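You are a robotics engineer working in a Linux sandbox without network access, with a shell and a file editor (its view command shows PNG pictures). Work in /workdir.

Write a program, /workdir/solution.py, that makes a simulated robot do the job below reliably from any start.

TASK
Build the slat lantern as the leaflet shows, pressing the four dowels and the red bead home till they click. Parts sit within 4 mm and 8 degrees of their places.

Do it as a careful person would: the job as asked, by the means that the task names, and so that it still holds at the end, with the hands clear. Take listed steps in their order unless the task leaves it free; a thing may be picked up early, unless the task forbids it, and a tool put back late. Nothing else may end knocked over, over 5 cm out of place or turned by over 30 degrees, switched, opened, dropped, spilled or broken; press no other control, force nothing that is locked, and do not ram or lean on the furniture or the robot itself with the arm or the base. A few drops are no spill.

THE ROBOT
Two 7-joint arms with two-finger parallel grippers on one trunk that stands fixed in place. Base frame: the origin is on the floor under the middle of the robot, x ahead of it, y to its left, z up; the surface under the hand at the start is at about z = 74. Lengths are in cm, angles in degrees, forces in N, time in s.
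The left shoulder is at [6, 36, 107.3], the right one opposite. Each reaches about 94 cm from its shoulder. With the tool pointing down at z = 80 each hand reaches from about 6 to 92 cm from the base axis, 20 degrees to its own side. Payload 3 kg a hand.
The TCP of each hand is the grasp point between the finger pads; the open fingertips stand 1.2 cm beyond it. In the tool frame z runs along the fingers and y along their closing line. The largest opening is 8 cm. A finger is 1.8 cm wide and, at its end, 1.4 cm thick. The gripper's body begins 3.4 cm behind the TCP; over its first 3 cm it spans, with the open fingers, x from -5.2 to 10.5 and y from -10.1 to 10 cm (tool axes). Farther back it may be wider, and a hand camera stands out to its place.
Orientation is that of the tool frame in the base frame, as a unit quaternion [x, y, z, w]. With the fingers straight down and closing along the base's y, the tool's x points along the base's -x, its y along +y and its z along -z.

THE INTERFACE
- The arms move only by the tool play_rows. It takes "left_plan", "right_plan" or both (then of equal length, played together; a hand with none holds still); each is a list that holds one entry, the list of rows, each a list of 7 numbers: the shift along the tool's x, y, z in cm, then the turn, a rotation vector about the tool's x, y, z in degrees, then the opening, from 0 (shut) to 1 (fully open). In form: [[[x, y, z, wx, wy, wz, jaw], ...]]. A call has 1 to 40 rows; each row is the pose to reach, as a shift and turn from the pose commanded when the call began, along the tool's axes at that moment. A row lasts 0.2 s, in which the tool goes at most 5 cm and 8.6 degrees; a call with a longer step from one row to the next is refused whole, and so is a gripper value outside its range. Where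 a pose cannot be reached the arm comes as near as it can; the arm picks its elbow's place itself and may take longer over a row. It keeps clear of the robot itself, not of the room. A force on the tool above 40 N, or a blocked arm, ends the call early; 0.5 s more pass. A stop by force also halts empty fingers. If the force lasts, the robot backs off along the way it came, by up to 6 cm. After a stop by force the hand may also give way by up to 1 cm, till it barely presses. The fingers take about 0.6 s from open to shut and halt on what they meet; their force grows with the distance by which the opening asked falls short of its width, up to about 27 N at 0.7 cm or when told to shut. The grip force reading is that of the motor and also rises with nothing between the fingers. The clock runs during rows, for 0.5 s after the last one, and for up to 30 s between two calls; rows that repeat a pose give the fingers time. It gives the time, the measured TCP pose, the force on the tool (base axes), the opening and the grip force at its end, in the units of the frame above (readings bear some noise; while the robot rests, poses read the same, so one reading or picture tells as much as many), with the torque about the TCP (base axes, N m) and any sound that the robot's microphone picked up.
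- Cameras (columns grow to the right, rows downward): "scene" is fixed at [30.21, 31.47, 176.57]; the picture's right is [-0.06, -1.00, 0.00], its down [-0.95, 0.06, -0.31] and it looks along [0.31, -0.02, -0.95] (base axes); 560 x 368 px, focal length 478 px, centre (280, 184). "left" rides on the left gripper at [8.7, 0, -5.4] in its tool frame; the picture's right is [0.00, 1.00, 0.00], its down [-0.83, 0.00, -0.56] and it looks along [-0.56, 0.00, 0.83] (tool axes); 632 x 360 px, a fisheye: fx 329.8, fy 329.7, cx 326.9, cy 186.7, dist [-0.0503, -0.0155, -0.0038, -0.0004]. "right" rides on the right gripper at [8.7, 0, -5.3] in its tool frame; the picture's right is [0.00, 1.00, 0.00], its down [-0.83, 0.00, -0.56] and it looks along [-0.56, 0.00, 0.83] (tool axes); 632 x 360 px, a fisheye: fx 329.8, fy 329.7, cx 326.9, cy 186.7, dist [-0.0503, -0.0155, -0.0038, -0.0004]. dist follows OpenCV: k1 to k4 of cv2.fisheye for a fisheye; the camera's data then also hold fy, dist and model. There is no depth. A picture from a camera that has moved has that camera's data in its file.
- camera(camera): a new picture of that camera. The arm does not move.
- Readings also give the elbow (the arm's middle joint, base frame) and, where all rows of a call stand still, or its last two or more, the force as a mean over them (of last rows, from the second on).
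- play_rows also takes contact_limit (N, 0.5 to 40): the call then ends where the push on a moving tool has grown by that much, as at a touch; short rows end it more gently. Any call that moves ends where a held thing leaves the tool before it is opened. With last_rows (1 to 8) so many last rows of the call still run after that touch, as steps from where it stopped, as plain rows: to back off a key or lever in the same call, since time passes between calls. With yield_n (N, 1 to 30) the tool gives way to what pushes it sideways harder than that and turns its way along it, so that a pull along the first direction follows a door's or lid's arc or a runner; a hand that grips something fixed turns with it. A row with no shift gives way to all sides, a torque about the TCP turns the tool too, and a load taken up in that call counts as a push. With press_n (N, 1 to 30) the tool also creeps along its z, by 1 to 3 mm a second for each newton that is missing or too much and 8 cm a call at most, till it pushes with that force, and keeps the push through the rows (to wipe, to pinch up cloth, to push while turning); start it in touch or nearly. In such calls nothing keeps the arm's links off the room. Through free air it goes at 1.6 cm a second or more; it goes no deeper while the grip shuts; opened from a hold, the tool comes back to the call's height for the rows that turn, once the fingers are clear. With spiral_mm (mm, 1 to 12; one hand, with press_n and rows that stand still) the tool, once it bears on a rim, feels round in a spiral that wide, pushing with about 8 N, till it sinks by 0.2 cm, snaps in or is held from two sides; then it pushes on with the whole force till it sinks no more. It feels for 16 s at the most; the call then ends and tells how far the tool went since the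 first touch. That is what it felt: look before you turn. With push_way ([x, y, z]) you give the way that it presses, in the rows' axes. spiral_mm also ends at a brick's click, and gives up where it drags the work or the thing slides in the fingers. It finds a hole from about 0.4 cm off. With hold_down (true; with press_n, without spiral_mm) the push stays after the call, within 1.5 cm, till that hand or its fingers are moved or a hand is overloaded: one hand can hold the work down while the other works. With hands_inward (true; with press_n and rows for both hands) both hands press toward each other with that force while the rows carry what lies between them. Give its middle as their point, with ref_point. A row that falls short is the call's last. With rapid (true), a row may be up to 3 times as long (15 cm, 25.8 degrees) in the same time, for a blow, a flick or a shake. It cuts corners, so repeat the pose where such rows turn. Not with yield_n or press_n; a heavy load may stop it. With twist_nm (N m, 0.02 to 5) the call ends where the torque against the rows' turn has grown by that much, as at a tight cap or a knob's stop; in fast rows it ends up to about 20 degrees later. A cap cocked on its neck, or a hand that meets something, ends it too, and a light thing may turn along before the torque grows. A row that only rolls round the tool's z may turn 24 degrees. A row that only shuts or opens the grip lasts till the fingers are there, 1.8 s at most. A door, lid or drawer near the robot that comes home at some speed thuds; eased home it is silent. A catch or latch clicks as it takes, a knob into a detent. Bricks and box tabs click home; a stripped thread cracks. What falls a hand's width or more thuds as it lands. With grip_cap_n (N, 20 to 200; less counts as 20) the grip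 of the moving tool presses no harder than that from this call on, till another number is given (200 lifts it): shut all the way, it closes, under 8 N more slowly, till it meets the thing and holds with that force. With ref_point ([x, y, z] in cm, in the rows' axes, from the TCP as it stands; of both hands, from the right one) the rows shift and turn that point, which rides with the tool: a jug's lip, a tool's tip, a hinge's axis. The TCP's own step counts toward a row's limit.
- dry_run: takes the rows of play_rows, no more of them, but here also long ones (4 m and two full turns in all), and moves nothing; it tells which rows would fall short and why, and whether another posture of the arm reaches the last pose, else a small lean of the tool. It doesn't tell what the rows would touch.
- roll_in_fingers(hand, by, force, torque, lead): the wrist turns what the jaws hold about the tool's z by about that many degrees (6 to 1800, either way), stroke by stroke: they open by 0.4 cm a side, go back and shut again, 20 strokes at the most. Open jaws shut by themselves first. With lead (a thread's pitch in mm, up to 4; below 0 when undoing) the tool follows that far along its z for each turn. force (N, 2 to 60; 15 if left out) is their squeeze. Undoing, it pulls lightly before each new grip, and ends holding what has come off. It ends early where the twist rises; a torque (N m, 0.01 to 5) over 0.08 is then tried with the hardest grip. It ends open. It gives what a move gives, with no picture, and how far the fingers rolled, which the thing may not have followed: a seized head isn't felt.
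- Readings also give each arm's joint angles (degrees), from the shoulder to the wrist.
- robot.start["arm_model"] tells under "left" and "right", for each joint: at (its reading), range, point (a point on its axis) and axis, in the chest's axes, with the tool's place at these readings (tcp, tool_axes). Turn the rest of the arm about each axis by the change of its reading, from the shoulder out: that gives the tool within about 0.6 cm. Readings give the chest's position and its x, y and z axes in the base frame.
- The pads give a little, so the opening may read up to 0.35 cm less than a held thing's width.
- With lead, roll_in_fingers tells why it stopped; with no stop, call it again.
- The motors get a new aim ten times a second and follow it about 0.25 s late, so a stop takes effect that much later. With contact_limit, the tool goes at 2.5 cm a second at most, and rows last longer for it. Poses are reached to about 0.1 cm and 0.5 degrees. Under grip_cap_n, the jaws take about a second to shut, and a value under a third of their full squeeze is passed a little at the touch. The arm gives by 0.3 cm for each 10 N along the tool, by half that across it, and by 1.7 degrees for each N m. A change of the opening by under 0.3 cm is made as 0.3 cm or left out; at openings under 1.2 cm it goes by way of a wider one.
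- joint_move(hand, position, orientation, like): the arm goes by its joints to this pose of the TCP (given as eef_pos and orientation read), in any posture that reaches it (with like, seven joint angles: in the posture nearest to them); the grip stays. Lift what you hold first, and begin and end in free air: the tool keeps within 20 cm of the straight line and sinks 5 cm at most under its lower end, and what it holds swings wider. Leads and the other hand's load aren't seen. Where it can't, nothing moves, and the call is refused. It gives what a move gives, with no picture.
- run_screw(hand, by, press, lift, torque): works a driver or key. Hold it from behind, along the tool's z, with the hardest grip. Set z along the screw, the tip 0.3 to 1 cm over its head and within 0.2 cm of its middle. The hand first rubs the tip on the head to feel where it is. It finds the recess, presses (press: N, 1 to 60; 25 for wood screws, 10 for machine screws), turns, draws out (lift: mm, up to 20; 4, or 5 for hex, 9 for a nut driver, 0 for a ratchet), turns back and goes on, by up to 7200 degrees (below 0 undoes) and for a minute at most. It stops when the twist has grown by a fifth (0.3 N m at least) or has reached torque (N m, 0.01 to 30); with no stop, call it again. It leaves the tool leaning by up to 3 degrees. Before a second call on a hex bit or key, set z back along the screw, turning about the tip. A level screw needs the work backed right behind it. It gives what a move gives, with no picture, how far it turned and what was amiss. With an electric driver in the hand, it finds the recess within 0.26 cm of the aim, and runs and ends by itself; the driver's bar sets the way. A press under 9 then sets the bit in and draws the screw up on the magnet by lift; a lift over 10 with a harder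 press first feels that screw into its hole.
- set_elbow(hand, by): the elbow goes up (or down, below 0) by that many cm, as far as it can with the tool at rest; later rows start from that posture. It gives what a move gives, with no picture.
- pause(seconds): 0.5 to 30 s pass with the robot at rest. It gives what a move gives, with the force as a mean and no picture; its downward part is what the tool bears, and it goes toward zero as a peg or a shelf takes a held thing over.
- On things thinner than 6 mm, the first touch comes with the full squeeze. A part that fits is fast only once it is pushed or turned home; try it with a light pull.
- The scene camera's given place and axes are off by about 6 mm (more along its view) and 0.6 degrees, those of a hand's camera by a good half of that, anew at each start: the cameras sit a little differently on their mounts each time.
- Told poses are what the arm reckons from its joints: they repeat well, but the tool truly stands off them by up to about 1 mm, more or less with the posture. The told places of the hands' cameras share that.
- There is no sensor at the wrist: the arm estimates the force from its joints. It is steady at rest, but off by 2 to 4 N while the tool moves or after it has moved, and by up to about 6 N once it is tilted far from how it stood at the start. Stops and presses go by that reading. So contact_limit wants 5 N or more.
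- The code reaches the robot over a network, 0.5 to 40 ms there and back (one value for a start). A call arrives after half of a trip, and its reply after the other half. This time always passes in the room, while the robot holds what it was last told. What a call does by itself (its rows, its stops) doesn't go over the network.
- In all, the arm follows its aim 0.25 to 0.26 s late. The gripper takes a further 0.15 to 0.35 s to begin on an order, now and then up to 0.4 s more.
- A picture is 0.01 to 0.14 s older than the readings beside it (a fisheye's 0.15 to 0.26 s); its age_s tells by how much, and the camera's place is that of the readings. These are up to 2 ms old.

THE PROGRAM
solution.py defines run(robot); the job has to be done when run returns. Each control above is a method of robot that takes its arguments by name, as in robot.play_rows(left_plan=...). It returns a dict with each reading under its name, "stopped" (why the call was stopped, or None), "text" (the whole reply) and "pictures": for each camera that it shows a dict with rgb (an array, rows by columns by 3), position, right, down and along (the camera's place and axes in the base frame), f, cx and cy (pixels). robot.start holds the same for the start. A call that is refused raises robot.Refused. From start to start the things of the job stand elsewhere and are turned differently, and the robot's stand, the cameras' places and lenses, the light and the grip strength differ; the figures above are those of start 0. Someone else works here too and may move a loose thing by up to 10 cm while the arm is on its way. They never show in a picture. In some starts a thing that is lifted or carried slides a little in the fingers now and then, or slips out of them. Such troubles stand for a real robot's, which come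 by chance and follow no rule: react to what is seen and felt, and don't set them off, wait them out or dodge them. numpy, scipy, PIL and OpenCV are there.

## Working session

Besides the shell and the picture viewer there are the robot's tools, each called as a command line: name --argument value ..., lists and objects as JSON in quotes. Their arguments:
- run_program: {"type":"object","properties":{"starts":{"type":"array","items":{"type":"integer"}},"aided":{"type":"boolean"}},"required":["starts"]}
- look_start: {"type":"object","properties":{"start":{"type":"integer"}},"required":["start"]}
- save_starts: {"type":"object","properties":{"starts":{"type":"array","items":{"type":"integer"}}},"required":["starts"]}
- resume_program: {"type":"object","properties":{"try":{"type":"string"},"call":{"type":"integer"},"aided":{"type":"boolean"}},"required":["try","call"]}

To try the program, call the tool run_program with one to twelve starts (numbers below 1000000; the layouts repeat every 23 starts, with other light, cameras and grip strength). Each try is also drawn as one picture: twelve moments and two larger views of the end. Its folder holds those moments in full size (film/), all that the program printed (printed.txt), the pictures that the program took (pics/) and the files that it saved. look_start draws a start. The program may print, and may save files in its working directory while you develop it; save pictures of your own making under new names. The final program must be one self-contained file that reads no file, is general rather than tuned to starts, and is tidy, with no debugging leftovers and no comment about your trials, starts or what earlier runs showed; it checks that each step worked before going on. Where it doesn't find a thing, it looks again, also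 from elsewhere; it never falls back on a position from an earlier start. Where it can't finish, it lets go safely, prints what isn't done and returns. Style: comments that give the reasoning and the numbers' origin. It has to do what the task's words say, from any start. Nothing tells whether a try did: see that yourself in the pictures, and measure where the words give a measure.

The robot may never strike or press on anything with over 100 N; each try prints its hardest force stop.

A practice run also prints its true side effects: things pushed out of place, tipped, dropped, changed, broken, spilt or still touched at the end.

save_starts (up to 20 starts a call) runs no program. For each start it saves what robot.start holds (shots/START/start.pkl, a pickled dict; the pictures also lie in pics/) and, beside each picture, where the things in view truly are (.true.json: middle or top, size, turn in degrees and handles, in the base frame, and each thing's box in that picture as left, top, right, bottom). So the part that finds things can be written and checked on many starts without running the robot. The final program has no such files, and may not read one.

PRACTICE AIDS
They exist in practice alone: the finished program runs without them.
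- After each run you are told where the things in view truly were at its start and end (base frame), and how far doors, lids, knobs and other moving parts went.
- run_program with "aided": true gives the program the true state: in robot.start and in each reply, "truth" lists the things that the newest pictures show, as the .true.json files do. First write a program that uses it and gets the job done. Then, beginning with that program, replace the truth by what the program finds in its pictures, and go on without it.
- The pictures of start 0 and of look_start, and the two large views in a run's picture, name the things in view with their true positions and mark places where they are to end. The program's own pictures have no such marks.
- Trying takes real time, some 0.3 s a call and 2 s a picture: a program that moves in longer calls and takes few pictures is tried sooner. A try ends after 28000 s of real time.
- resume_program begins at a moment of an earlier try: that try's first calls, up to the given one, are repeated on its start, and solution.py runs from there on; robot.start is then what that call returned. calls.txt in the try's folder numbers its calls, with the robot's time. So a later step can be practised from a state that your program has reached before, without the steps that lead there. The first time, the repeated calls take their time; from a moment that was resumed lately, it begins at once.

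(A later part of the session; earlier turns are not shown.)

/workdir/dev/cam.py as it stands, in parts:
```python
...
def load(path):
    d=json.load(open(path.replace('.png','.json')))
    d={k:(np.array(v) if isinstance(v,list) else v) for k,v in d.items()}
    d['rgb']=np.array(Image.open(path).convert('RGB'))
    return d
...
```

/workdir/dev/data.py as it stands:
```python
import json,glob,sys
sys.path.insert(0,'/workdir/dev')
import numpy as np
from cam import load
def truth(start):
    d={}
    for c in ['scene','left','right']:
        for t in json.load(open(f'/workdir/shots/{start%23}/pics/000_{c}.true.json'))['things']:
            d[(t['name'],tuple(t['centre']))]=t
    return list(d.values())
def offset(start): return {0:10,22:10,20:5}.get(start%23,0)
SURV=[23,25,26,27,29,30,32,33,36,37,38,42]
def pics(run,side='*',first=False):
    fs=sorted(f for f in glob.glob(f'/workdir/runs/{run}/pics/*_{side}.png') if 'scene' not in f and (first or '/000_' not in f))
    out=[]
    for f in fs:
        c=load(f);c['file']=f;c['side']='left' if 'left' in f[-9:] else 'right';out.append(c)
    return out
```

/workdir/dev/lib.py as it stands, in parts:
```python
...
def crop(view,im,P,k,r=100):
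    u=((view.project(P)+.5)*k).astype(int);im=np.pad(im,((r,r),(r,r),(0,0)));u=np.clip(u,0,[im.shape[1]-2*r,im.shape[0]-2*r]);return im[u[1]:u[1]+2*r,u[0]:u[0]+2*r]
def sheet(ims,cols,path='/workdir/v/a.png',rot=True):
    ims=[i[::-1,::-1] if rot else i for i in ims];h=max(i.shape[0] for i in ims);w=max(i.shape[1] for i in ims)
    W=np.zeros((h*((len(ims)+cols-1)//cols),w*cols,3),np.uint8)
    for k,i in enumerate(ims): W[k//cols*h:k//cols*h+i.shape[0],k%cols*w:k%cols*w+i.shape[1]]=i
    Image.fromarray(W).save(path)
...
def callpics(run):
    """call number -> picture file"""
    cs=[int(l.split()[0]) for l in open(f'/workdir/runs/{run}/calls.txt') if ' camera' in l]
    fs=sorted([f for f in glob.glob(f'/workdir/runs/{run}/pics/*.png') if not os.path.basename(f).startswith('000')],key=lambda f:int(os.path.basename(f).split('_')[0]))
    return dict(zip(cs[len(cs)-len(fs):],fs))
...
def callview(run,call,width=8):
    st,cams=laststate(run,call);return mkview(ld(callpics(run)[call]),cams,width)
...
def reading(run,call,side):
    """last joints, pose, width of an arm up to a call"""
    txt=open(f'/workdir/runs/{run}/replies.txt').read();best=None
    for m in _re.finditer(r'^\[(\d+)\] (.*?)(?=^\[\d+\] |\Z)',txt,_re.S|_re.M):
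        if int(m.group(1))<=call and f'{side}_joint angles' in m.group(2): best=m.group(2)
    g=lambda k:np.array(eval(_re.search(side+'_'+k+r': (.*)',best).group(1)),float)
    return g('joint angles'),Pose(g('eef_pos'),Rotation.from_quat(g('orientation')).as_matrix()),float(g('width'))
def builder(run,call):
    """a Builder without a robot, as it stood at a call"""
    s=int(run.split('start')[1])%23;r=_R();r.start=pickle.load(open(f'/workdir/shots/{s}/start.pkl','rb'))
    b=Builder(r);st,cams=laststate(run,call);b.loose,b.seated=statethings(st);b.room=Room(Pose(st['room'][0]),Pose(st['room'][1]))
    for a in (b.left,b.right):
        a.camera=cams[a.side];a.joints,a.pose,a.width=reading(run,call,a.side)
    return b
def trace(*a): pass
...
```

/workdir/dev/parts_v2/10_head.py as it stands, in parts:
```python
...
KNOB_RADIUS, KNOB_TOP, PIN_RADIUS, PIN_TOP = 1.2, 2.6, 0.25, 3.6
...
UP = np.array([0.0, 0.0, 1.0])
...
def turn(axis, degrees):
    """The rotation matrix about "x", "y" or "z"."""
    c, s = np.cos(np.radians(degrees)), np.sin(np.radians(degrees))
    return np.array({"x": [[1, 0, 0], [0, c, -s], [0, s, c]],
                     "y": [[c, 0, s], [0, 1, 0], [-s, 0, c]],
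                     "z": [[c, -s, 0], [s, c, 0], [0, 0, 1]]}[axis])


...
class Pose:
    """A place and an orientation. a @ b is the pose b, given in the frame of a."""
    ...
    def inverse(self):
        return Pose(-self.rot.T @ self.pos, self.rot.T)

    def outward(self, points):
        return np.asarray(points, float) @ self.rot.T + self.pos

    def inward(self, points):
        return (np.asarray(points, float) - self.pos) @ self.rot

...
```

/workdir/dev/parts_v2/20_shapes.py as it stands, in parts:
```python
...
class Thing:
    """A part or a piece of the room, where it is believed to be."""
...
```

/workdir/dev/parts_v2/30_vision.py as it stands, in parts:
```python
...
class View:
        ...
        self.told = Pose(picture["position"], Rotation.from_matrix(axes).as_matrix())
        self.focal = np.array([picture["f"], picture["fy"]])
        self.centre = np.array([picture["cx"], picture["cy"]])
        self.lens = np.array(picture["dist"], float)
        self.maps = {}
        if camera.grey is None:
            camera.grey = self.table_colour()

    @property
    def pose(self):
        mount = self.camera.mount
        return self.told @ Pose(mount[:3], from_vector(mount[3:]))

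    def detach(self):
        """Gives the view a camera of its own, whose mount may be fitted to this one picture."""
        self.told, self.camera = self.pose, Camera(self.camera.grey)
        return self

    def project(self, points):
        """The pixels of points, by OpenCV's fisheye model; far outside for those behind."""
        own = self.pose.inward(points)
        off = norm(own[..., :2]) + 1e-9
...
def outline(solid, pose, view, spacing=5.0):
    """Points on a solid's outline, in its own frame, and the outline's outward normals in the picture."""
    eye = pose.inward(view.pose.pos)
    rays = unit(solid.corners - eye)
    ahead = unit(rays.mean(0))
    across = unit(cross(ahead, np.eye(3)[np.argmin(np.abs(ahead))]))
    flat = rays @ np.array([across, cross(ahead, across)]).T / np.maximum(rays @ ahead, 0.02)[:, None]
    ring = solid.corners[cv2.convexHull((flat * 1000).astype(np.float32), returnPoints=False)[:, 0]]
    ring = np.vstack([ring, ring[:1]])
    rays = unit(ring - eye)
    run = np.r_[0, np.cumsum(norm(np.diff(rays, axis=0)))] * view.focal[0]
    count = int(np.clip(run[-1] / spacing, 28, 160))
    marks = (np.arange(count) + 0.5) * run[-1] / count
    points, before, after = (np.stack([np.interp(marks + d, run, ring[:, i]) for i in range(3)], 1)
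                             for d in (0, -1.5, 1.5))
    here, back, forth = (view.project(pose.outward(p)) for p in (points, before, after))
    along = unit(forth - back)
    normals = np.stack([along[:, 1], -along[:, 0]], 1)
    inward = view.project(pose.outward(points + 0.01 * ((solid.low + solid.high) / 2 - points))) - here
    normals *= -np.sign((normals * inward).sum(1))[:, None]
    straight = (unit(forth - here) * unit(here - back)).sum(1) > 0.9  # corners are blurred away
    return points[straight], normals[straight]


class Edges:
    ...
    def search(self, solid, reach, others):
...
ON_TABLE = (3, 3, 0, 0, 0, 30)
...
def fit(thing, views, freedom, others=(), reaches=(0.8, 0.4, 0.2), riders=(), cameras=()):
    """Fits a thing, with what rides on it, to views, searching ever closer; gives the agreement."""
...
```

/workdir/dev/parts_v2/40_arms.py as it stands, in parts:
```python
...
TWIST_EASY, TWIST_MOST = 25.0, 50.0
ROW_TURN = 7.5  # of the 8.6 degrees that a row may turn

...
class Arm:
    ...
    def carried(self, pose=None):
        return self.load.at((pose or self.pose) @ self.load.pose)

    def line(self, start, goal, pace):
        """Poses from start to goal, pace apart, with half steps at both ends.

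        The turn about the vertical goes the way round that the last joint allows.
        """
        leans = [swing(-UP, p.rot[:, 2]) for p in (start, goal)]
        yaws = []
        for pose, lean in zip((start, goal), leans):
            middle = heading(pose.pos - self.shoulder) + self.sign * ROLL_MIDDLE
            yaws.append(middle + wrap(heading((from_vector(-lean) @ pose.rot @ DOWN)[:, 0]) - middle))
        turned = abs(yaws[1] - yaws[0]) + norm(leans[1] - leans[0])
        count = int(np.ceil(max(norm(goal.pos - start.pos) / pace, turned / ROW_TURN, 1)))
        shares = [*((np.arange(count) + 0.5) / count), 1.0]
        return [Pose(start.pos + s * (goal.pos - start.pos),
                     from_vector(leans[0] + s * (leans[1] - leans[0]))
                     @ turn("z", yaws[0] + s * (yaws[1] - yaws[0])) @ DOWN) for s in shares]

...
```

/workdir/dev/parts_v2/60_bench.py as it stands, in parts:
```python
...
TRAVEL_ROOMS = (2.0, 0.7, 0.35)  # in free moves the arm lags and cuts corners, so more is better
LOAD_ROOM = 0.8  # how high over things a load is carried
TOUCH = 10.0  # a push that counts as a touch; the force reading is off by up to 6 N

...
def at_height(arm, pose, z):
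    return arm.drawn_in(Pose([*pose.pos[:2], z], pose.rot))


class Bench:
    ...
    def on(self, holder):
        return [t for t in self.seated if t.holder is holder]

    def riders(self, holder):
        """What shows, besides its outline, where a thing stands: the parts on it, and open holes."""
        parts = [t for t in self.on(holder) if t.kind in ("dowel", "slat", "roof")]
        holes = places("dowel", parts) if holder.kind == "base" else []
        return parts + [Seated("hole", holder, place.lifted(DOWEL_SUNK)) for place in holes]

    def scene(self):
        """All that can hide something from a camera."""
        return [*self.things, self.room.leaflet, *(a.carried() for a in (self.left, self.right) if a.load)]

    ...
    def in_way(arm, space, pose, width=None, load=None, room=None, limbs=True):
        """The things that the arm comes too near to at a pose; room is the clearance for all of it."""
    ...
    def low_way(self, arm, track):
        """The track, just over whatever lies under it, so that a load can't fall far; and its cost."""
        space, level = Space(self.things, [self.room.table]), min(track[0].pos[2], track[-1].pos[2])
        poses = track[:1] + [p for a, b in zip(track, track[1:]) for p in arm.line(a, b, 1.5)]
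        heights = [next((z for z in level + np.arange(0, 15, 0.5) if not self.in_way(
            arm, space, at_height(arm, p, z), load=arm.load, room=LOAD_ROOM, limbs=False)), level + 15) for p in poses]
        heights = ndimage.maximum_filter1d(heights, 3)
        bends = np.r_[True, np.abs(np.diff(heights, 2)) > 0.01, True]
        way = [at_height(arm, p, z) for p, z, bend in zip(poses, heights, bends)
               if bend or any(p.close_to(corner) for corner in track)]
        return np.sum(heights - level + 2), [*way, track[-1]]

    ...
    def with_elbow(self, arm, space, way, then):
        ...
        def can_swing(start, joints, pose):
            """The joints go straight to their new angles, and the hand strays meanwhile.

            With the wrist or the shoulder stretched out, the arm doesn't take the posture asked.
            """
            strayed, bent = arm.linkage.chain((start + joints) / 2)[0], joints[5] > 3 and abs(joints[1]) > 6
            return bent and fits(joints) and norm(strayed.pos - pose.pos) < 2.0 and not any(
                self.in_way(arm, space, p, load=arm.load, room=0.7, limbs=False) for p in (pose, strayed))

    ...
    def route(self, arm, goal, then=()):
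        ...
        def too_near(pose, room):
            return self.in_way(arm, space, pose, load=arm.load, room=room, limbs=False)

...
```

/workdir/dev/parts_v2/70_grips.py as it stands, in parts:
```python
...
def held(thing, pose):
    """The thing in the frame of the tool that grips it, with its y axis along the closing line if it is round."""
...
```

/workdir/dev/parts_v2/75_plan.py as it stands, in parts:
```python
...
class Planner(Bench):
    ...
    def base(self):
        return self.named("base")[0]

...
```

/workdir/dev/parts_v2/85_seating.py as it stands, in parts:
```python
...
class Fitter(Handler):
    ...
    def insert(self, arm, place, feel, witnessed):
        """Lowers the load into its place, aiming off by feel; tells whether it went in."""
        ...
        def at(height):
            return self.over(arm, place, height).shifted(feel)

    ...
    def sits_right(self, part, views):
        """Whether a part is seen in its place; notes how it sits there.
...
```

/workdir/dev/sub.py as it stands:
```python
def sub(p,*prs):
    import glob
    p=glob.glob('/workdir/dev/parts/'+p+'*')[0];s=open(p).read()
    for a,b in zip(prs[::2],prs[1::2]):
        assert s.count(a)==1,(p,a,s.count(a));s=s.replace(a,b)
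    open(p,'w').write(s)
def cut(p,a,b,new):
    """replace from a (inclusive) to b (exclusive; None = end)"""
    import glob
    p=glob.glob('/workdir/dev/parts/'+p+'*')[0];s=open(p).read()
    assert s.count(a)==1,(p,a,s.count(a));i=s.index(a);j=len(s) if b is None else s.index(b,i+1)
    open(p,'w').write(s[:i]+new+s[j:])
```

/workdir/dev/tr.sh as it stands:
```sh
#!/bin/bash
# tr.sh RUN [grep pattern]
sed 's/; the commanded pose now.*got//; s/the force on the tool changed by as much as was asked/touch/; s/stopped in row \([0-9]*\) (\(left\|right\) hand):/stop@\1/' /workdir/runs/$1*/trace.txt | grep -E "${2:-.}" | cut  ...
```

View /workdir/v/a.png

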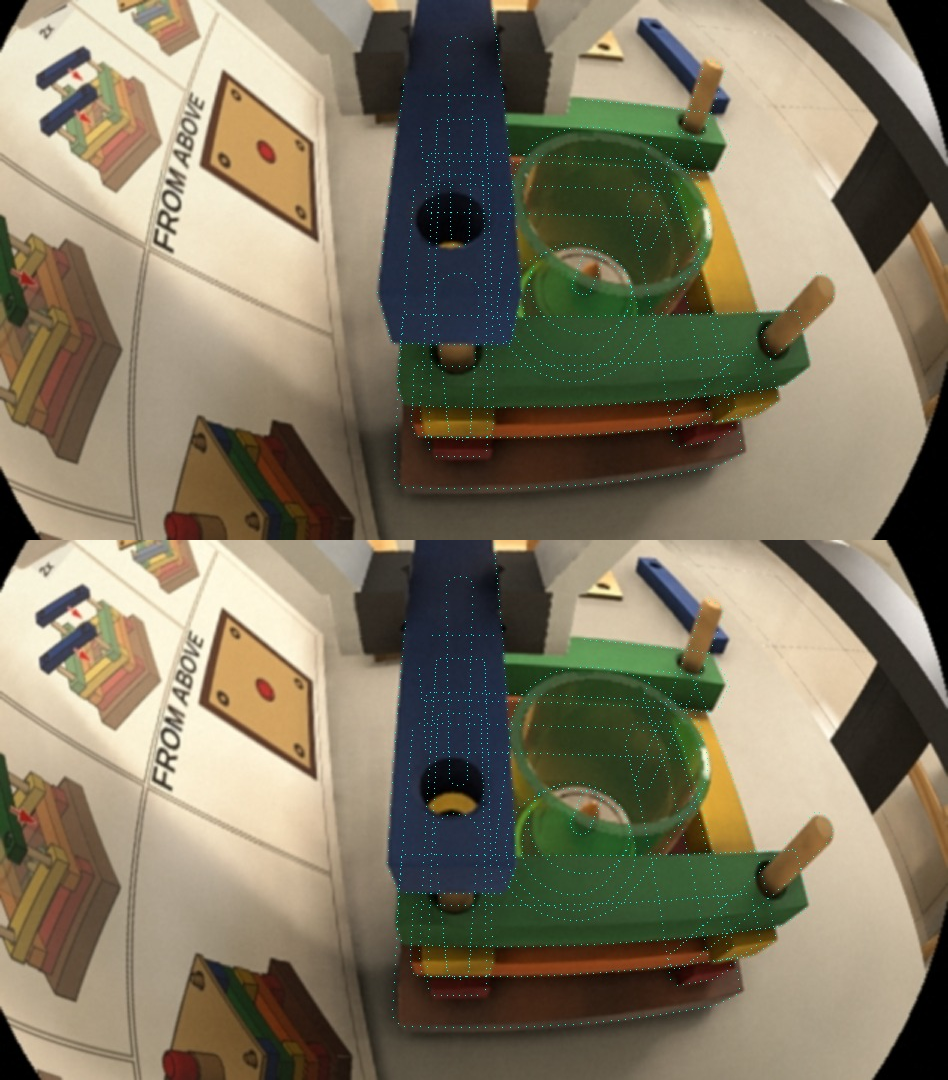

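```bash
cd /workdir && dev/tr.sh 022_start49 "lower|=====" | awk -F'[][]' '$2>=176 && $2<=325' | cut -c1-100; cat > /tmp/a.py <<'E'
import sys; sys.path.insert(0,'/workdir/dev')
from lib import *
run='022_start49';cp=callpics(run)
def tops(calls,at):
    b=builder(run,at);V=[callview(run,c,reading(run,c,'left' if 'left' in cp[c] else 'right')[2]) for c in calls if c in cp]
    s=fit(b.base,V,ON_TABLE,b.things,(.5,.3,.2),b.riders(b.base));out=[]
    for d in b.on(b.base):
        if d.kind=='dowel':
            tw=Thing('dowel',d.pose);sc=fit(tw,V,(.05,.05,0,1.5,1.5,0),[t for t in b.things if t is not d],(.5,.3,.2))
            out.append(f'{b.base.pose.inward(tw.pose.outward(UP*10.2))[:2].round(2)} {sc:.2f}')
    print(calls,f'{s:.2f} yaw {b.base.pose.yaw:.1f}',*out)
for c in (175,194,209,224,239,265,293,308,323,498): tops([c],c)
tops(range(362,384),390);tops(range(433,456),460)
E
python3 /tmp/a.py
```

```text
[190] lower None [-0.   -0.02 -0.  ] [-0.4  0.  -1.3] 1.75
[194] ===== red slat : build red slat left [60.02 18.71 74.  ] 0 0 3.30 (0.00,4.30,2.40 r[  0.   0. 
[205] lower None [-0.03 -0.04 -0.04] [ 0.   0.5 -1.2] 1.75
[209] ===== orange slat : build orange slat left [74.89 32.55 74.  ] 0 0 3.30 (-4.30,0.00,3.90 r[ -0
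[220] lower None [-0.   -0.06 -0.02] [ 0.5 -0.9 -1.3] 1.75
[224] ===== orange slat : build orange slat left [59.55 28.91 74.  ] 0 0 2.60 (4.30,-0.00,3.90 r[ -0
[235] lower None [ 0.01 -0.01  0.02] [ 0.6  0.3 -1.5] 1.75
[239] ===== yellow slat : push yellow slat left [60.08 47.81 74.  ] 16 180 0.00 (Push(spot=array([ 0
[249] ===== yellow slat : build yellow slat left [60.61 41.71 74.  ] 0 0 3.30 (-0.00,-4.30,5.40 r[ 0
[261] lower None [-0.02  0.01  0.01] [ 0.4 -0.5 -0.7] 1.75
[265] ===== yellow slat : push yellow slat left [78.03 48.31 74.  ] 0 150 0.00 (Push(spot=array([-4.
[275] ===== yellow slat : build yellow slat left [78.79 46.85 74.  ] 20 -1 3.30 (0.00,4.30,5.40 r[  
[289] lower None [0.01 0.03 0.03] [-0.3 -0.3 -0.5] 1.73
[293] ===== green slat : build green slat left [59.55 37.36 74.  ] 0 0 3.30 (-4.30,0.00,6.90 r[ 0.  
[304] lower None [ 0.02 -0.04  0.05] [-0.8 -1.1 -0.7] 1.75
[308] ===== green slat : build green slat left [75.75 39.87 74.  ] 0 0 3.30 (4.30,-0.00,6.90 r[ -0. 
[319] lower None [ 0.   -0.02  0.04] [-0.5 -1.3  0. ] 1.75
[323] ===== blue slat : build blue slat left [61. 33. 74.] 0 0 3.30 (-0.00,-4.30,8.40 r[  0.   0. 18
[175] 0.86 yaw 84.2 [-4.32 -4.36] 0.91 [ 4.36 -4.35] 0.55 [-4.26  4.29] 0.86 [4.19 4.28] 0.80
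[194] 0.80 yaw 84.0 [-4.4  -4.31] 0.97 [ 4.32 -4.31] 1.00 [-4.39  4.34] 1.00 [4.24 4.28] 0.78
[209] 0.79 yaw 83.9 [-4.41 -4.34] 0.92 [ 4.29 -4.34] 1.00 [-4.36  4.27] 1.00 [4.34 4.29] 1.00
[224] 0.76 yaw 84.4 [-4.22 -4.44] 0.96 [ 4.44 -4.46] 0.82 [-4.26  4.32] 0.79 [4.36 4.3 ] 1.00
[239] 0.74 yaw 84.3 [-4.21 -4.33] 0.48 [ 4.26 -4.49] 0.89 [-4.32  4.22] 0.96 [4.27 4.3 ] 0.89
[265] 0.69 yaw 84.4 [-4.4  -4.35] 0.64 [ 4.22 -4.33] 1.00 [-4.45  4.38] 0.89 [4.28 4.25] 0.96
[293] 0.69 yaw 84.3 [-4.3  -4.39] 0.65 [ 4.1  -4.46] 0.71 [-4.28  4.27] 0.32 [4.28 4.24] 0.54
[308] 0.86 yaw 84.4 [-4.24 -4.42] 1.00 [ 4.4 -4.5] 0.71 [-4.29  4.3 ] 0.92 [4.32 4.29] 0.91
[323] 0.81 yaw 84.2 [-4.25 -4.33] 0.00 [ 4.27 -4.46] 0.81 [-4.34  4.25] 1.00 [4.28 4.32] 0.92
[498] 0.73 yaw 77.5 [-4.51 -4.35] 0.75 [ 4.08 -4.32] 1.00 [-4.3   4.26] 0.92 [4.34 4.32] 0.92
range(362, 384) 0.56 yaw 77.3 [-4.67 -4.61] 0.77 [ 4.07 -4.45] 0.74 [-4.26  4.18] 0.70 [4.35 4.28] 0.71
range(433, 456) 0.61 yaw 77.6 [-4.75 -4.6 ] 0.80 [ 4.06 -4.38] 0.62 [-4.25  4.16] 0.74 [4.38 4.28] 0.81
```

```bash
cd /workdir && for r in runs/01[5-9]* runs/02*; do [ -f $r/trace.txt ] || continue; python3 - $r <<'E'
import sys,re
r=sys.argv[1];n=0;out=[]
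for l in open(r+'/trace.txt'):
    if ' gripped ' in l:n+=1
    m=re.match(r'\[(\d+)\] load (.*?) ([\d.]+) \(([-\d.]+),([-\d.]+),([-\d.]+) r\[(.*)\]',l)
    if m and max(abs(float(m[4])),abs(float(m[6])))>0.35: out.append(f'#{n}[{m[1]}] {m[2]} {m[4]},{m[6]} r{m[7].split()[1]}')
    if 'left the tool' in l and 'TROUBLE' in l or 'slipped' in l: out.append(f'#{n} OUT{l.split()[0]}')
print(r[5:],n,'grips;',' | '.join(out))
E
done; dev/tr.sh 022_start53 | awk -F'[][]' '$2>=385' | grep -v "travel" | cut -c1-150 | head -40
```

```text
015_start9 0 grips; 
016_start10 1 grips; #1[41] tea light -0.28,-0.55 r19.9 | #1[43] tea light 0.14,0.58 r-19.9 | #1[52] tea light -0.24,-0.45 r19.9 | #1[54] tea light 0.06,0.47 r-19.2 | #1[58] tea light -0.17,-0.52 r19.9 | #1[60] tea light 0.01,0.57 r-20.3
016_start9 1 grips; #1[61] tea light -0.15,-0.59 r13.8 | #1[63] tea light -0.01,0.56 r-13.1 | #1[67] tea light -1.15,0.47 r9.4 | #1[69] tea light 1.24,-0.23 r-9.6 | #1[78] tea light -0.29,0.63 r30.6 | #1[80] tea light -0.50,-0.54 r19. | #1[82] tea light 0.57,1.50 r-32.2 | #1[84] tea light 3.31,0.36 r-1.6 | #1[110] tea light -1.38,-0.02 r25.6
017_start10 12 grips; #10 OUT[259]
017_start9 21 grips; 
018_start10 11 grips; #1[36] tea light 0.12,-0.37 r-2.5 | #9 OUT[194] | #11[244] orange slat 0.19,-0.80 r-0.1
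018_start12 13 grips; 
018_start14 10 grips; #6[144] dowel -0.30,-0.61 r2.6
018_start2 6 grips; #6[146] dowel -0.55,0.19 r5.1
018_start5 8 grips; 
018_start8 3 grips; #3 OUT[63]
019_start5 0 grips; 
020_start14 10 grips; #2 OUT[79] | #9[259] red slat 0.21,-1.05 r0.8
020_start15 19 grips; #19[412] bead -0.77,0.54 r-9.5
020_start16 20 grips; #20[423] bead -0.68,0.31 r0.2 | #20[426] bead 0.37,-0.26 r-3.7
020_start2 8 grips; 
020_start5 21 grips; #20[425] bead -0.69,0.21 r-4.6 | #20[481] bead 0.37,-0.09 r1.2 | #21[497] bead -0.51,0.38 r-7.8 | #21[500] bead 0.42,-0.34 r-0.3 | #21[503] bead -0.41,0.33 r0.5 | #21 OUT[527]
020_start9 21 grips; #20[419] bead -0.80,0.26 r2.8 | #21[485] bead -0.77,0.43 r-3.4
021_start5 1 grips; 
022_start47 21 grips; #19[429] blue slat -0.12,-1.04 r2.6
022_start49 18 grips; #16[332] blue slat -0.03,-1.00 r0.3 | #17 OUT[432]
022_start50 22 grips; 
022_start53 21 grips; #5[105] dowel 0.14,0.38 r0.2 | #20[384] bead 0.37,-0.27 r-0. | #20[387] bead -0.39,0.29 r-0. | #20[390] bead 0.39,-0.35 r-0.
022_start54 25 grips; #14[303] yellow slat -0.68,-0.09 r-0.2
022_start57 10 grips; 
022_start58 2 grips; 
022_start63 20 grips; #19[412] bead 0.03,0.56 r0.
[387] lantern 0.74 [-0.02 -0.01  0.  ] -0.00 [ 0.22  0.44 -0.31  0.63 -0.18  0.02]
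[387] sits roof 0.82 [ 0.    0.   -0.04] (-0.01,0.03,9.97 r[-0.  -0.1 -0.4]) top [-0.01  0.04 13.57]
[387] load bead 0.64 (-0.39,0.04,0.29 r[-0. -0.  0.])
[387] aim [ 0.37 -0.08 -0.38] [ 0.13  0.12 -0.06] [11.5 38.2  6.1 88.7 -4.5 53.3  8.4]
[390] lantern 0.77 [0.02 0.01 0.  ] 0.04 [ 0.21  0.39 -0.23  0.55 -0.18  0.02]
[390] sits roof 0.82 [-0.    0.    0.01] (-0.01,0.04,9.98 r[-0.1 -0.1 -0.5]) top [-0.01  0.04 13.58]
[390] load bead 0.71 (0.39,-0.02,-0.35 r[ 0. -0.  0.])
[390] aim [-0.4   0.12  0.33] [-0.57 -0.03 -0.02] [11.9 39.4  5.8 87.1 -5.  54.   8.8]
[391] TROUBLE the bead can't be lined up
[401] posture [ -9.9  28.7  31.6 101.8 -18.1  54.7  83.9] [ 1.82 -0.65 -2.1   0.06  1.35 -0.09 -1.08] [ 27.72  35.37 131.69]
[405] posture [-22.7 -13.4  24.5 138.7   7.2  53.9  -2.6] [ 0.84 -0.01 -0.88  0.17  0.14  0.08  0.34] [  7.3   32.8  139.79]
[414] missing [] []
[415] posture [  5.1 -12.2  -2.5 138.8  -0.3  53.5   3.2] [ 0.02  0.01  0.12  0.01  0.01 -0.05  0.03] [  7.4  36.2 139.9]
[417] load bead 0.79 (-0.34,0.01,0.29 r[ 0.  -0.1  0. ])
[419] lower stop@5 touch [-0.01  0.02  0.66] [-1.  -0.1  0.2] 1.98
[422] refit bead 1.00 [ 0.26 -0.19  0.  ] 0.00
[422] ===== bead : build bead left [62.38 -2.81 74.  ] 0 0 3.50 (0.00,0.00,12.50 r[  -0.   -0. -105.])
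[425] refit bead 0.97 [0.01 0.02 0.  ] 0.00
[426] down None [-0.02  0.01 -0.01] [-0.4  0.6 -0.4] [29.  49.9  6.2 92.1 -7.6 38.4  4.5]
[427] gripped bead 1.98 [-0.8  1.  -0.1] (-0.02,0.00,1.64 r[  0. 180.   0.])
[428] lifted None 1.98 [-1.5  0.4 -0.4]
[433] lantern 0.75 [0.02 0.02 0.  ] -0.04 [ 0.19  0.34 -0.28  0.49 -0.14  0.01]
[433] sits roof 0.81 [-0.01 -0.    0.01] (-0.01,0.04,9.99 r[-0.1 -0.2 -0.5]) top [-0.02  0.05 13.59]
[433] load bead 0.65 (-0.22,0.14,0.23 r[ 0. -0. -0.])
[433] aim [ 0.23 -0.21 -0.19] [-0.01 -0.11 -0.14] [15.6 38.   1.  88.8 -0.7 53.3  6.3]
[435] lower stop@6 touch [ 0.   -0.01  1.43] [-1.8 -0.2  1.5] 1.98
[438] lantern 0.73 [ 0.01 -0.01  0.  ] 0.14 [ 0.2   0.34 -0.29  0.48 -0.18 -0.01]
[438] sits roof 0.79 [ 0.   -0.   -0.01] (-0.01,0.04,9.98 r[-0.1 -0.2 -0.4]) top [-0.02  0.04 13.58]
[438] load bead 0.54 (0.16,0.07,-0.20 r[-0. -0. -0.])
[438] aim [ 0.08 -0.28 -0.04] [-0.01 -0.11 -0.  ] [15.5 37.9  1.  88.9 -0.7 53.2  6.3]
[440] lower stop@6 touch [ 0.03 -0.02  1.24] [-1.6  0.9  0.9] 1.98
[443] lantern 0.73 [-0.02 -0.01  0.  ] -0.03 [ 0.24  0.29 -0.31  0.43 -0.23 -0.02]
[443] sits roof 0.82 [ 0.01  0.   -0.03] (-0.01,0.03,9.95 r[-0.1 -0.2 -0.4]) top [-0.02  0.03 13.55]
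[443] load bead 0.58 (-0.18,-0.08,0.14 r[-0.  0.  0.])
[443] aim [ 0.31 -0.19 -0.17] [-0.01 -0.12 -0.03] [15.6 37.9  1.  89.  -0.8 53.2  6.4]
[445] lower stop@6 touch [0.02 0.03 1.41] [-1.1 -0.6  0.2] 1.98
[448] lantern 0.73 [0.02 0.   0.  ] -0.00 [ 0.22  0.27 -0.24  0.38 -0.21 -0.02]
[448] sits roof 0.81 [ 0.   -0.    0.01] (-0.01,0.03,9.96 r[-0.  -0.2 -0.4]) top [-0.02  0.03 13.56]
[448] load bead 0.69 (0.05,0.04,-0.03 r[-0. -0.  0.])
[448] aim [ 0.26 -0.19 -0.09] [-0.46  0.04 -0.04] [15.8 38.   0.8 89.  -1.2 53.1  6.8]
```

```bash
cd /workdir && cat > /tmp/a.py <<'E'
import sys; sys.path.insert(0,'/workdir/dev')
from lib import *
ims=[]
for run,c in (('022_start53',386),('022_start53',437),('022_start63',411),('022_start50',0),('022_start54',0)):
    cp=callpics(run)
    if not c: c=[int(l[1:l.index(']')]) for l in open(f'runs/{run}/trace.txt') if 'load bead' in l][0]-1
    j,p,w=reading(run,c,'left');P=p.outward([0,0,.6])
    for k in (c,c+1):
        v=callview(run,k,2);s=3 if k>c else 1
        im=cv2.resize(v.rgb.astype(np.uint8),None,fx=s,fy=s,interpolation=cv2.INTER_CUBIC)
        ims.append(crop(v,im,P,s,125))
sheet(ims[0::2]+ims[1::2],5)
E
python3 /tmp/a.py; for s in 50 54 63; do dev/tr.sh 022_start$s "load bead|bead :|TROUBLE|gripped bead" | cut -c1-110; done
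```

```text
[418] ===== bead : build bead left [59.06 38.24 74.  ] 0 0 3.50 (0.00,0.00,12.50 r[  0.   0. 165.])
[424] gripped bead 1.98 [0.1 0.5 0.1] (0.01,0.00,1.67 r[   0.  -179.9    0. ])
[431] load bead 0.89 (-0.01,0.08,-0.13 r[-0.  0.  0.])
[269] TROUBLE the fingers missed the yellow slat
[472] ===== bead : build bead left [58.71  2.21 74.  ] 0 0 3.50 (0.00,0.00,12.50 r[  -0.   -0. -105.])
[478] gripped bead 1.99 [1.3 1.  1.9] (-0.09,0.00,1.62 r[  0.  179.9  -0.1])
[484] load bead 0.68 (0.04,0.04,-0.16 r[ 0.  0. -0.])
[363] ===== bead : build bead left [57.04 -6.86 74.  ] 0 0 3.50 (0.00,0.00,12.50 r[  -0.   -0. -105.])
[369] gripped bead 1.99 [-0.2 -1.3  0.7] (-0.03,0.00,1.66 r[  0.  179.9  -0.2])
[376] load bead 0.61 (0.13,-0.01,-0.20 r[-0.  0. -0.])
[386] load bead 0.00 (0.00,0.00,0.00 r[0. 0. 0.])
[386] TROUBLE the bead isn't seen as it should sit in the fingers
[412] load bead 1.00 (0.03,0.01,0.56 r[ 0.  0. -0.])
[417] ===== bead : build bead left [56.9 -6.7 74. ] 0 0 3.50 (0.00,0.00,12.50 r[  -0.   -0. -105.])
[422] gripped bead 1.97 [-0.1 -1.1  1.7] (-0.03,0.00,1.63 r[  -0.  -180.    -0.4])
[428] load bead 0.58 (0.09,0.01,-0.23 r[-0. -0.  0.])
[431] load bead 0.55 (0.11,-0.00,-0.12 r[-0. -0. -0.])Traceback (most recent call last):
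  File "/tmp/a.py", line 9, in <module>
    v=callview(run,k,2);s=3 if k>c else 1
  File "/workdir/dev/lib.py", line 79, in callview
    st,cams=laststate(run,call);return mkview(ld(callpics(run)[call]),cams,width)
                                                 ~~~~~~~~~~~~~^^^^^^
KeyError: 411
```

View /workdir/v/a.png

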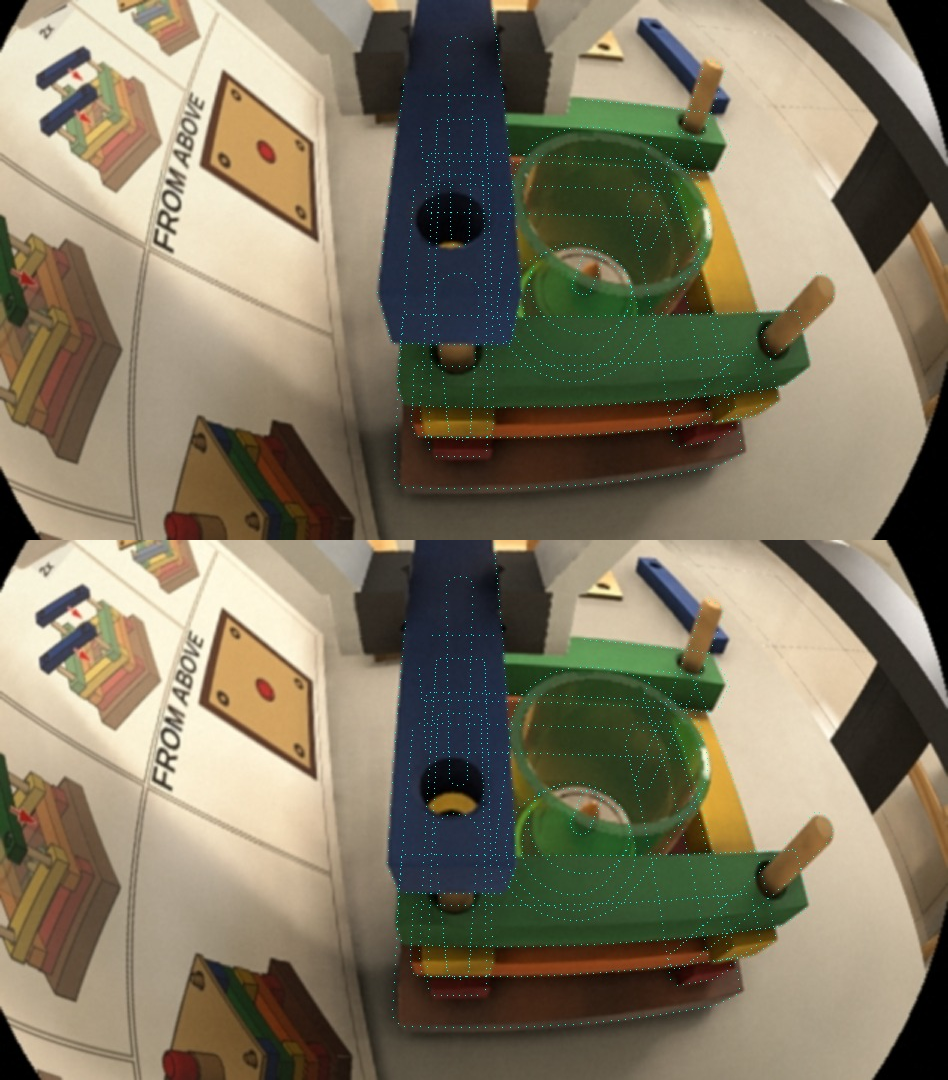

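```bash
cd /workdir && dev/tr.sh 022_start63 | awk -F'[][]' '$2>=372 && $2<=390' | cut -c1-170; cat > /tmp/a.py <<'E'
import sys; sys.path.insert(0,'/workdir/dev')
from lib import *
ims=[]
for run,c in (('022_start53',386),('022_start53',437),('022_start63',375),('022_start63',385),('022_start50',430)):
    cp=callpics(run)
    j,p,w=reading(run,c,'left');P=p.outward([0,0,.6])
    for k in (c,c+1):
        v=callview(run,k,2);s=4 if k>c else 1.5
        im=cv2.resize(v.rgb.astype(np.uint8),None,fx=s,fy=s,interpolation=cv2.INTER_CUBIC)
        ims.append(crop(v,im,P,s,125))
sheet(ims[0::2]+ims[1::2],5)
E
python3 /tmp/a.py
```

```text
[372] travel left 16 None [73.92 15.49 90.05] [13.  38.9  4.7 87.3 -3.7 53.8  7.3] [ 31.4   29.42 126.71]
[374] travel right 2 None [55.15  0.56 98.89] [ 15.3  11.3  21.6 122.2  -6.7  33.3   2.6] [ 18.51 -29.41 136.81]
[376] lantern 0.65 [-0.04 -0.01  0.  ] -0.09 [ 0.23  0.36 -0.43  0.59 -0.29 -0.14]
[376] sits roof 0.66 [-0.01 -0.02 -0.01] (0.00,0.00,9.94 r[-0.2 -0.2  0.3]) top [-0.01  0.02 13.54]
[376] load bead 0.61 (0.13,-0.01,-0.20 r[-0.  0. -0.])
[376] aim [-0.16 -0.01  0.15] [-0.12  0.2   0.07] [13.  38.9  4.7 87.3 -3.7 53.8  7.3]
[378] lower stop@9 touch [ 0.07 -0.05  0.27] [-0.1 -1.6  1.2] 1.99
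[379] press None False [ 0.02 -0.02 -0.05] [ 0.13 -0.08  0.05] [ 1.4 -2.1  5.4] 1.99
[380] press None False [ 0.02 -0.01 -0.05] [ 0.13 -0.08  0.05] [ 0.2 -1.4  8.8] 1.99
[381] press None False [ 0.05  0.   -0.06] [-0.46 -0.26  0.05] [ 2.1 -1.1 11.2] 1.99
[382] press None False [ 0.04 -0.02 -0.07] [ 0.02 -0.07  0.05] [ 0.   0.  15.8] 1.99
[383] press None False [-0.11  0.02 -0.55] [0.04 0.15 0.05] [-2.  -1.2 13.4] 1.99
[384] eased [-0.17  0.06 -0.53] [ 0.7 -1.8  0.6]
[386] lantern 0.60 [-0.04  0.06  0.  ] -0.09 [ 0.14  0.45 -0.46  0.72 -0.07  0.06]
[386] sits roof 0.62 [-0.13 -0.01 -0.02] (0.01,0.14,9.92 r[ 0.2 -0.3  0.4]) top [-0.01  0.13 13.52]
[386] load bead 0.00 (0.00,0.00,0.00 r[0. 0. 0.])
[386] TROUBLE the bead isn't seen as it should sit in the fingers
[387] travel left 6 None [57.82 35.58 96.99] [  1.1   2.7  -0.6 131.3  -0.4  46.1   0.9] [ 15.71  35.91 138.51]
[389] travel left 2 None [ 71.88  37.83 101.99] [-0.5 28.2 -1.3 84.7  0.4 77.  -1.9] [ 28.21  36.4  131.2 ]
```

View /workdir/v/a.png

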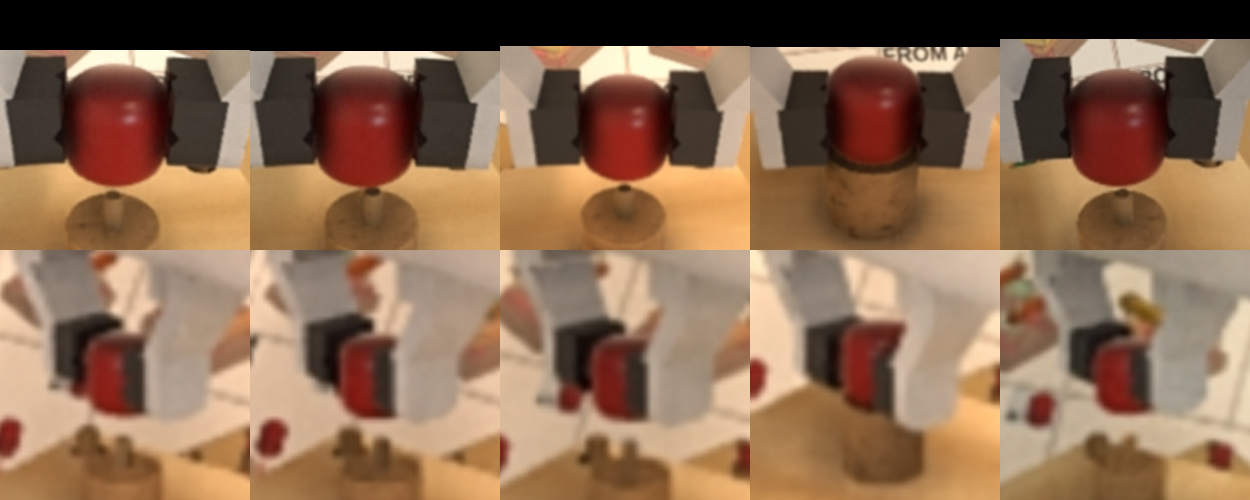

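```bash
cd /workdir && for s in 50 53 54 63; do echo == $s; dev/tr.sh 022_start$s | tac | sed '/gripped bead/q' | tac | grep -E "lower|press|eased|sits bead|aim" | tail -9| cut -c1-130; done
```

```text
== 50
[431] aim [-0.13 -0.04  0.06] [-0.01  0.1   0.14] [10.  38.8  7.  87.7 -5.4 53.6 -1.5]
[433] lower stop@9 touch [0.02 0.03 0.29] [-0.5  0.1  1. ] 1.98
[434] press None False [-0.   -0.02 -0.02] [-0.15 -0.31  0.31] [ 0.8 -0.4  5.1] 1.98
[435] press None False [-0.   -0.02 -0.03] [ 0.01 -0.1  -0.25] [-0.1  0.1  8.4] 1.98
[436] press None False [ 0.01 -0.02 -0.04] [0.03 0.01 0.31] [-1.9  0.7 11.6] 1.98
[437] press None True [ 0.02 -0.01 -0.16] [ 0.05  0.12 -0.14] [-3.9  1.3 15.2] 1.98
[438] eased [-0.02  0.   -0.15] [-0.2 -0.2  3.2]
[442] sits bead 0.88 [ 0.07 -0.02  0.  ] (-0.07,0.02,12.50 r[  0.   0. 165.]) top [-0.07  0.02 14.6 ]
== 53
[445] lower stop@6 touch [0.02 0.03 1.41] [-1.1 -0.6  0.2] 1.98
[448] aim [ 0.26 -0.19 -0.09] [-0.46  0.04 -0.04] [15.8 38.   0.8 89.  -1.2 53.1  6.8]
[450] lower stop@9 touch [0.   0.01 0.6 ] [-1.3 -0.2  0.6] 1.98
[451] press None False [-0.06  0.01  0.29] [0.02 0.23 0.04] [-6.8  0.4  6.7] 1.98
[452] press None False [-0.04 -0.    0.29] [-0.25 -0.2  -0.43] [-8.4  0.5 10.3] 1.98
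[453] press None False [-0.01 -0.01  0.28] [ 0.18 -0.59 -0.08] [-9.9  0.5 13.6] 1.98
[454] press None True [ 0.04 -0.01  0.2 ] [-0.1   0.13  0.38] [-10.8   0.9  17.2] 1.98
[455] eased [-0.04 -0.02  0.19] [-2.  -0.5  0.9]
[459] sits bead 0.85 [ 0.17 -0.    0.  ] (-0.01,-0.17,12.50 r[  -0.   -0. -105.]) top [-0.01 -0.17 14.6 ]
== 54
[486] lower stop@9 touch [-0.02 -0.01  0.33] [1.2 1.3 2.9] 1.99
[487] press None False [ 0.02 -0.02  0.02] [0.28 0.19 0.03] [0.4 1.7 4.9] 1.99
[488] press None False [ 0.01 -0.    0.01] [-0.16 -0.31  0.14] [ 1.   0.3 10. ] 1.99
[489] press None False [ 0.01 -0.    0.01] [ 0.09 -0.24  0.14] [-1.   0.1 13.7] 1.99
[490] press None False [ 0.03 -0.   -0.  ] [-0.1   0.03 -0.44] [-4.5  2.1 18.4] 1.99
[491] press None False [ 0.04 -0.03 -0.  ] [ 0.22 -0.14  0.14] [-4.5  3.1 20.5] 1.99
[492] press None True [ 0.03 -0.01 -0.11] [-0.14 -0.2   0.14] [-3.9  3.2 24.9] 1.99
[493] eased [ 0.03  0.01 -0.1 ] [1.4 1.2 1.2]
[497] sits bead 0.84 [0.   0.01 0.  ] (0.01,-0.00,12.50 r[  -0.   -0. -105.]) top [ 0.01 -0.   14.6 ]
== 63
[431] aim [-0.13 -0.02  0.08] [ 0.02 -0.05 -0.12] [15.8 38.3  1.3 88.  -1.3 53.8  6.1]
[433] lower stop@9 touch [0.05 0.01 0.15] [ 0.9 -1.5  1.4] 1.97
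[434] press None False [ 0.04  0.02 -0.17] [-0.05 -0.3  -0.11] [ 2.6 -1.4  5.6] 1.97
[435] press None False [ 0.04  0.01 -0.17] [ 0.08 -0.08  0.  ] [ 1.1 -1.8  8.6] 1.97
[436] press None False [ 0.05 -0.01 -0.18] [ 0.08 -0.08  0.  ] [-0.3 -1.6 12.1] 1.97
[437] press None False [ 0.06 -0.02 -0.2 ] [-0.14 -0.06  0.  ] [-0.2 -1.9 16.6] 1.97
[438] press None True [ 0.06  0.02 -0.35] [-0.15 -0.17 -0.11] [ 2.4 -2.7 16.8] 1.97
[439] eased [ 0.04  0.03 -0.35] [ 2.9 -4.2  2.3]
[443] sits bead 0.91 [-0.26  0.01  0.  ] (0.02,0.26,12.50 r[  -0.   -0. -105.]) top [ 0.02  0.26 14.6 ]
```

```bash
cd /workdir && cat > /tmp/a.py <<'E'
import sys; sys.path.insert(0,'/workdir/dev')
from lib import *
for run in ('022_start50','022_start53','022_start54','022_start63','020_start5','020_start9','020_start15','020_start16'):
    T=open(f'runs/{run}/trace.txt').read().split('\n');cp=callpics(run);z=None
    for i,l in enumerate(T):
        if not l.startswith('['): continue
        c=int(l[1:l.index(']')])
        if 'gripped bead' in l: g=np.array(eval(_re.search(r'\((.*?) r',l)[1]));z=g
        if 'load bead' in l and any('lower' in k for k in T[i+1:i+3]) and 'aim' in T[i+1]:
            c=c-1 if 'right' in cp[c] else c
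            b=builder(run,c);A=b.left;v=callview(run,c,2.3)
            b.loose=[t for t in b.loose if t.name!='bead']
            A.load=held(Thing('bead',A.pose@Pose(z,turn('y',180))),A.pose)
            s=fit(b.base,[v],(.3,.3,0,0,0,2),b.scene(),(.6,.3,.2),b.riders(b.base))
            roof=[t for t in b.seated if t.kind=='roof'][0];ok=b.sits_right(roof,[v])
            ld_=A.carried();sc=fit(ld_,[v],(.3,.1,0,0,0,0),b.things,(1,.5,.25,.15))
            own=A.pose.inverse()@ld_.pose;k=[k for k in T[i+1:i+3] if 'lower' in k][0];c2=int(k[1:k.index(']')])
            p=reading(run,c2,'left')[1];pin=roof.pose.outward([0,0,KNOB_TOP])
            F=[k for k in T[i+3:i+9] if 'press' in k][-1:]
            print(run,c,f'{s:.2f} {ok} {sc:.2f}',(own.pos-z).round(2),'at touch',((p@own).pos-pin).round(2),F[0].split(']')[-2] if F and 'press' in T[i+3] else '')
E
sed -i 's/^from lib import \*/from lib import *\nimport re as _re/' /tmp/a.py; python3 /tmp/a.py
```

```text
022_start50 430 0.73 True 0.72 [0.05 0.11 0.  ] at touch [-0.02  0.09  0.11]  [-3.9  1.3 15.2
022_start53 432 0.70 True 0.47 [-0.03  0.18 -0.  ] at touch [ 0.26 -0.04  0.89] 
022_start53 437 0.69 True 0.58 [ 0.05  0.14 -0.  ] at touch [ 0.03 -0.11  0.9 ] 
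022_start53 442 0.69 True 0.00 [-0.  0.  0.] at touch [ 0.45 -0.16  0.94] 
022_start53 447 0.69 True 0.56 [ 0.06  0.11 -0.  ] at touch [-0.08 -0.08  0.16]  [-10.8   0.9  17.2
022_start54 483 0.73 True 0.42 [ 0.14  0.05 -0.  ] at touch [-0.19  0.04  0.19]  [-3.9  3.2 24.9
022_start63 375 0.55 True 0.00 [-0.  0. -0.] at touch [-0.05 -0.01  0.17]  [-2.  -1.2 13.4
022_start63 430 0.66 True 0.00 [0.21 0.01 0.  ] at touch [-0.35  0.08  0.21]  [ 2.4 -2.7 16.8
020_start5 430 0.61 True 0.89 [0.07 0.08 0.  ] at touch [ 0.76 -0.37  0.74] 
020_start5 435 0.60 True 0.87 [0.08 0.08 0.  ] at touch [ 0.65 -0.22  0.76] 
020_start5 443 0.73 True 0.75 [ 0.05  0.06 -0.  ] at touch [ 0.96 -0.3   0.7 ] 
020_start5 505 0.64 True 1.00 [-0.21  0.1  -0.  ] at touch [ 0.69 -0.23  0.81] 
020_start5 510 0.64 True 0.83 [-0.26  0.09 -0.  ] at touch [ 0.56 -0.25  0.81] 
020_start9 421 0.53 True 0.00 [ 0.38 -0.1  -0.  ] at touch [ 0.33 -0.02  0.92] 
020_start9 429 0.59 True 0.87 [ 0.36 -0.12  0.  ] at touch [ 0.41 -0.1   0.92] 
020_start9 437 0.58 True 0.69 [ 0.35 -0.11  0.  ] at touch [ 0.66 -0.14  0.99] 
020_start9 487 0.66 True 0.87 [ 0.3 -0.1 -0. ] at touch [ 0.58 -0.02  0.92] 
020_start9 492 0.63 True 0.80 [ 0.32 -0.11  0.  ] at touch [ 0.43 -0.1   0.92] 
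020_start9 497 0.63 True 0.87 [ 0.32 -0.09 -0.  ] at touch [ 0.66 -0.13  0.89] 
020_start9 505 0.60 True 0.50 [ 0.35 -0.08  0.  ] at touch [ 0.4  -0.11  0.93] 
020_start9 510 0.58 True 0.53 [ 0.33 -0.1  -0.  ] at touch [0.5  0.1  0.92] 
020_start9 518 0.67 True 0.93 [ 0.31 -0.09 -0.  ] at touch [ 0.54 -0.32  0.89] 
```

```bash
cd /workdir && grep -h spiral runs/02*/trace.txt | head; grep -h "refit shade\|sits shade\|load shade" runs/02*/trace.txt | awk '{printf "%s:%s ",$2,$4}'; cat > /tmp/e.py <<'E'
import sys; sys.path.insert(0,'/workdir/dev')
from sub import *
sub('30','count = int(np.clip(run[-1] / spacing, 28, 160))','count = int(np.clip(run[-1] / spacing, 40, 160))')
sub('60','''LOAD_ROOM = 0.8  # how high over things a load is carried
''','''LOAD_ROOM = 0.6  # how high over things a load is carried, should it have slid down
''',
'''arm, space, at_height(arm, p, z), load=arm.load, room=LOAD_ROOM, limbs=False)), level + 15) for p in poses]''',
'''arm, space, at_height(arm, p, z), load=arm.sagged, room=LOAD_ROOM, limbs=False)), level + 15) for p in poses]''',
'self.in_way(arm, space, p, load=arm.load, room=0.7','self.in_way(arm, space, p, load=arm.sagged, room=0.7',
'return self.in_way(arm, space, pose, load=arm.load, room=room, limbs=False)','return self.in_way(arm, space, pose, load=arm.sagged, room=room, limbs=False)')
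sub('40','''ROW_TURN = 7.5''','''SLIDE = 1.1  # a load may slide this far down in the fingers and still be held
ROW_TURN = 7.5''',
'''    def line(self, start, goal, pace):''','''    @property
    def sagged(self):
        """The load, if any, as low as it may come to hang on the way."""
        return self.load and self.load.at(self.load.pose @ Pose([0, 0, -SLIDE]))

    def line(self, start, goal, pace):''')
E
python3 /tmp/e.py
```

```text
refit:0.63 load:0.66 sits:0.67 refit:0.66 load:0.75 load:0.69 sits:0.57 refit:0.63 load:0.65 sits:0.76 refit:0.65 load:0.72 sits:0.69 refit:0.63 load:0.67 sits:0.68 refit:0.67 load:0.71 sits:0.63 refit:0.65 load:0.75 load:0.73 sits:0.62 refit:0.61 load:0.55 sits:0.62 refit:0.65 load:0.71 sits:0.67 refit:0.66 load:0.75 sits:0.65 refit:0.62 load:0.66 sits:0.70 refit:0.64 load:0.66 sits:0.65 refit:0.44 refit:0.44 refit:0.44 refit:0.45 refit:0.63 load:0.66 sits:0.74 
```

```bash
cd /workdir && cat dev/top.py | head -20; python3 dev/top.py 10 18 21 13 22 0
```

```text
import sys; sys.path.insert(0,'/workdir/dev')
from plan_test import *
COL=dict(red=(220,40,40),orange=(255,140,0),yellow=(230,210,0),green=(0,160,60),blue=(40,80,220))
def top(P,k=7,extra=()):
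    c=P.room.corner.pos;im=np.full((56*k,84*k,3),235,np.uint8)
    def px(p): return np.stack([(c[1]+5-p[:,1])*k,(c[0]+52-p[:,0])*k],1).round().astype(np.int32)
    for t in P.room.furniture[1:]+P.things+list(extra):
        for s in t.solids:
            cv2.polylines(im,[cv2.convexHull(px(t.pose.outward(s.corners)))],True,COL.get(t.name.split()[0],(60,60,60)),2 if t in P.things else 1)
    cv2.polylines(im,[px(c+np.array([[50,0,0],[0,0,0],[0,-90,0]]))],False,(150,150,150),1)
    return im
if __name__=='__main__':
    ims=[]
    for s in map(int,sys.argv[1:]):
        im=top(setup(s));cv2.putText(im,str(s),(45,30),0,1,(0,0,0),2);ims.append(im)
    sheet(ims,3,rot=False)
```

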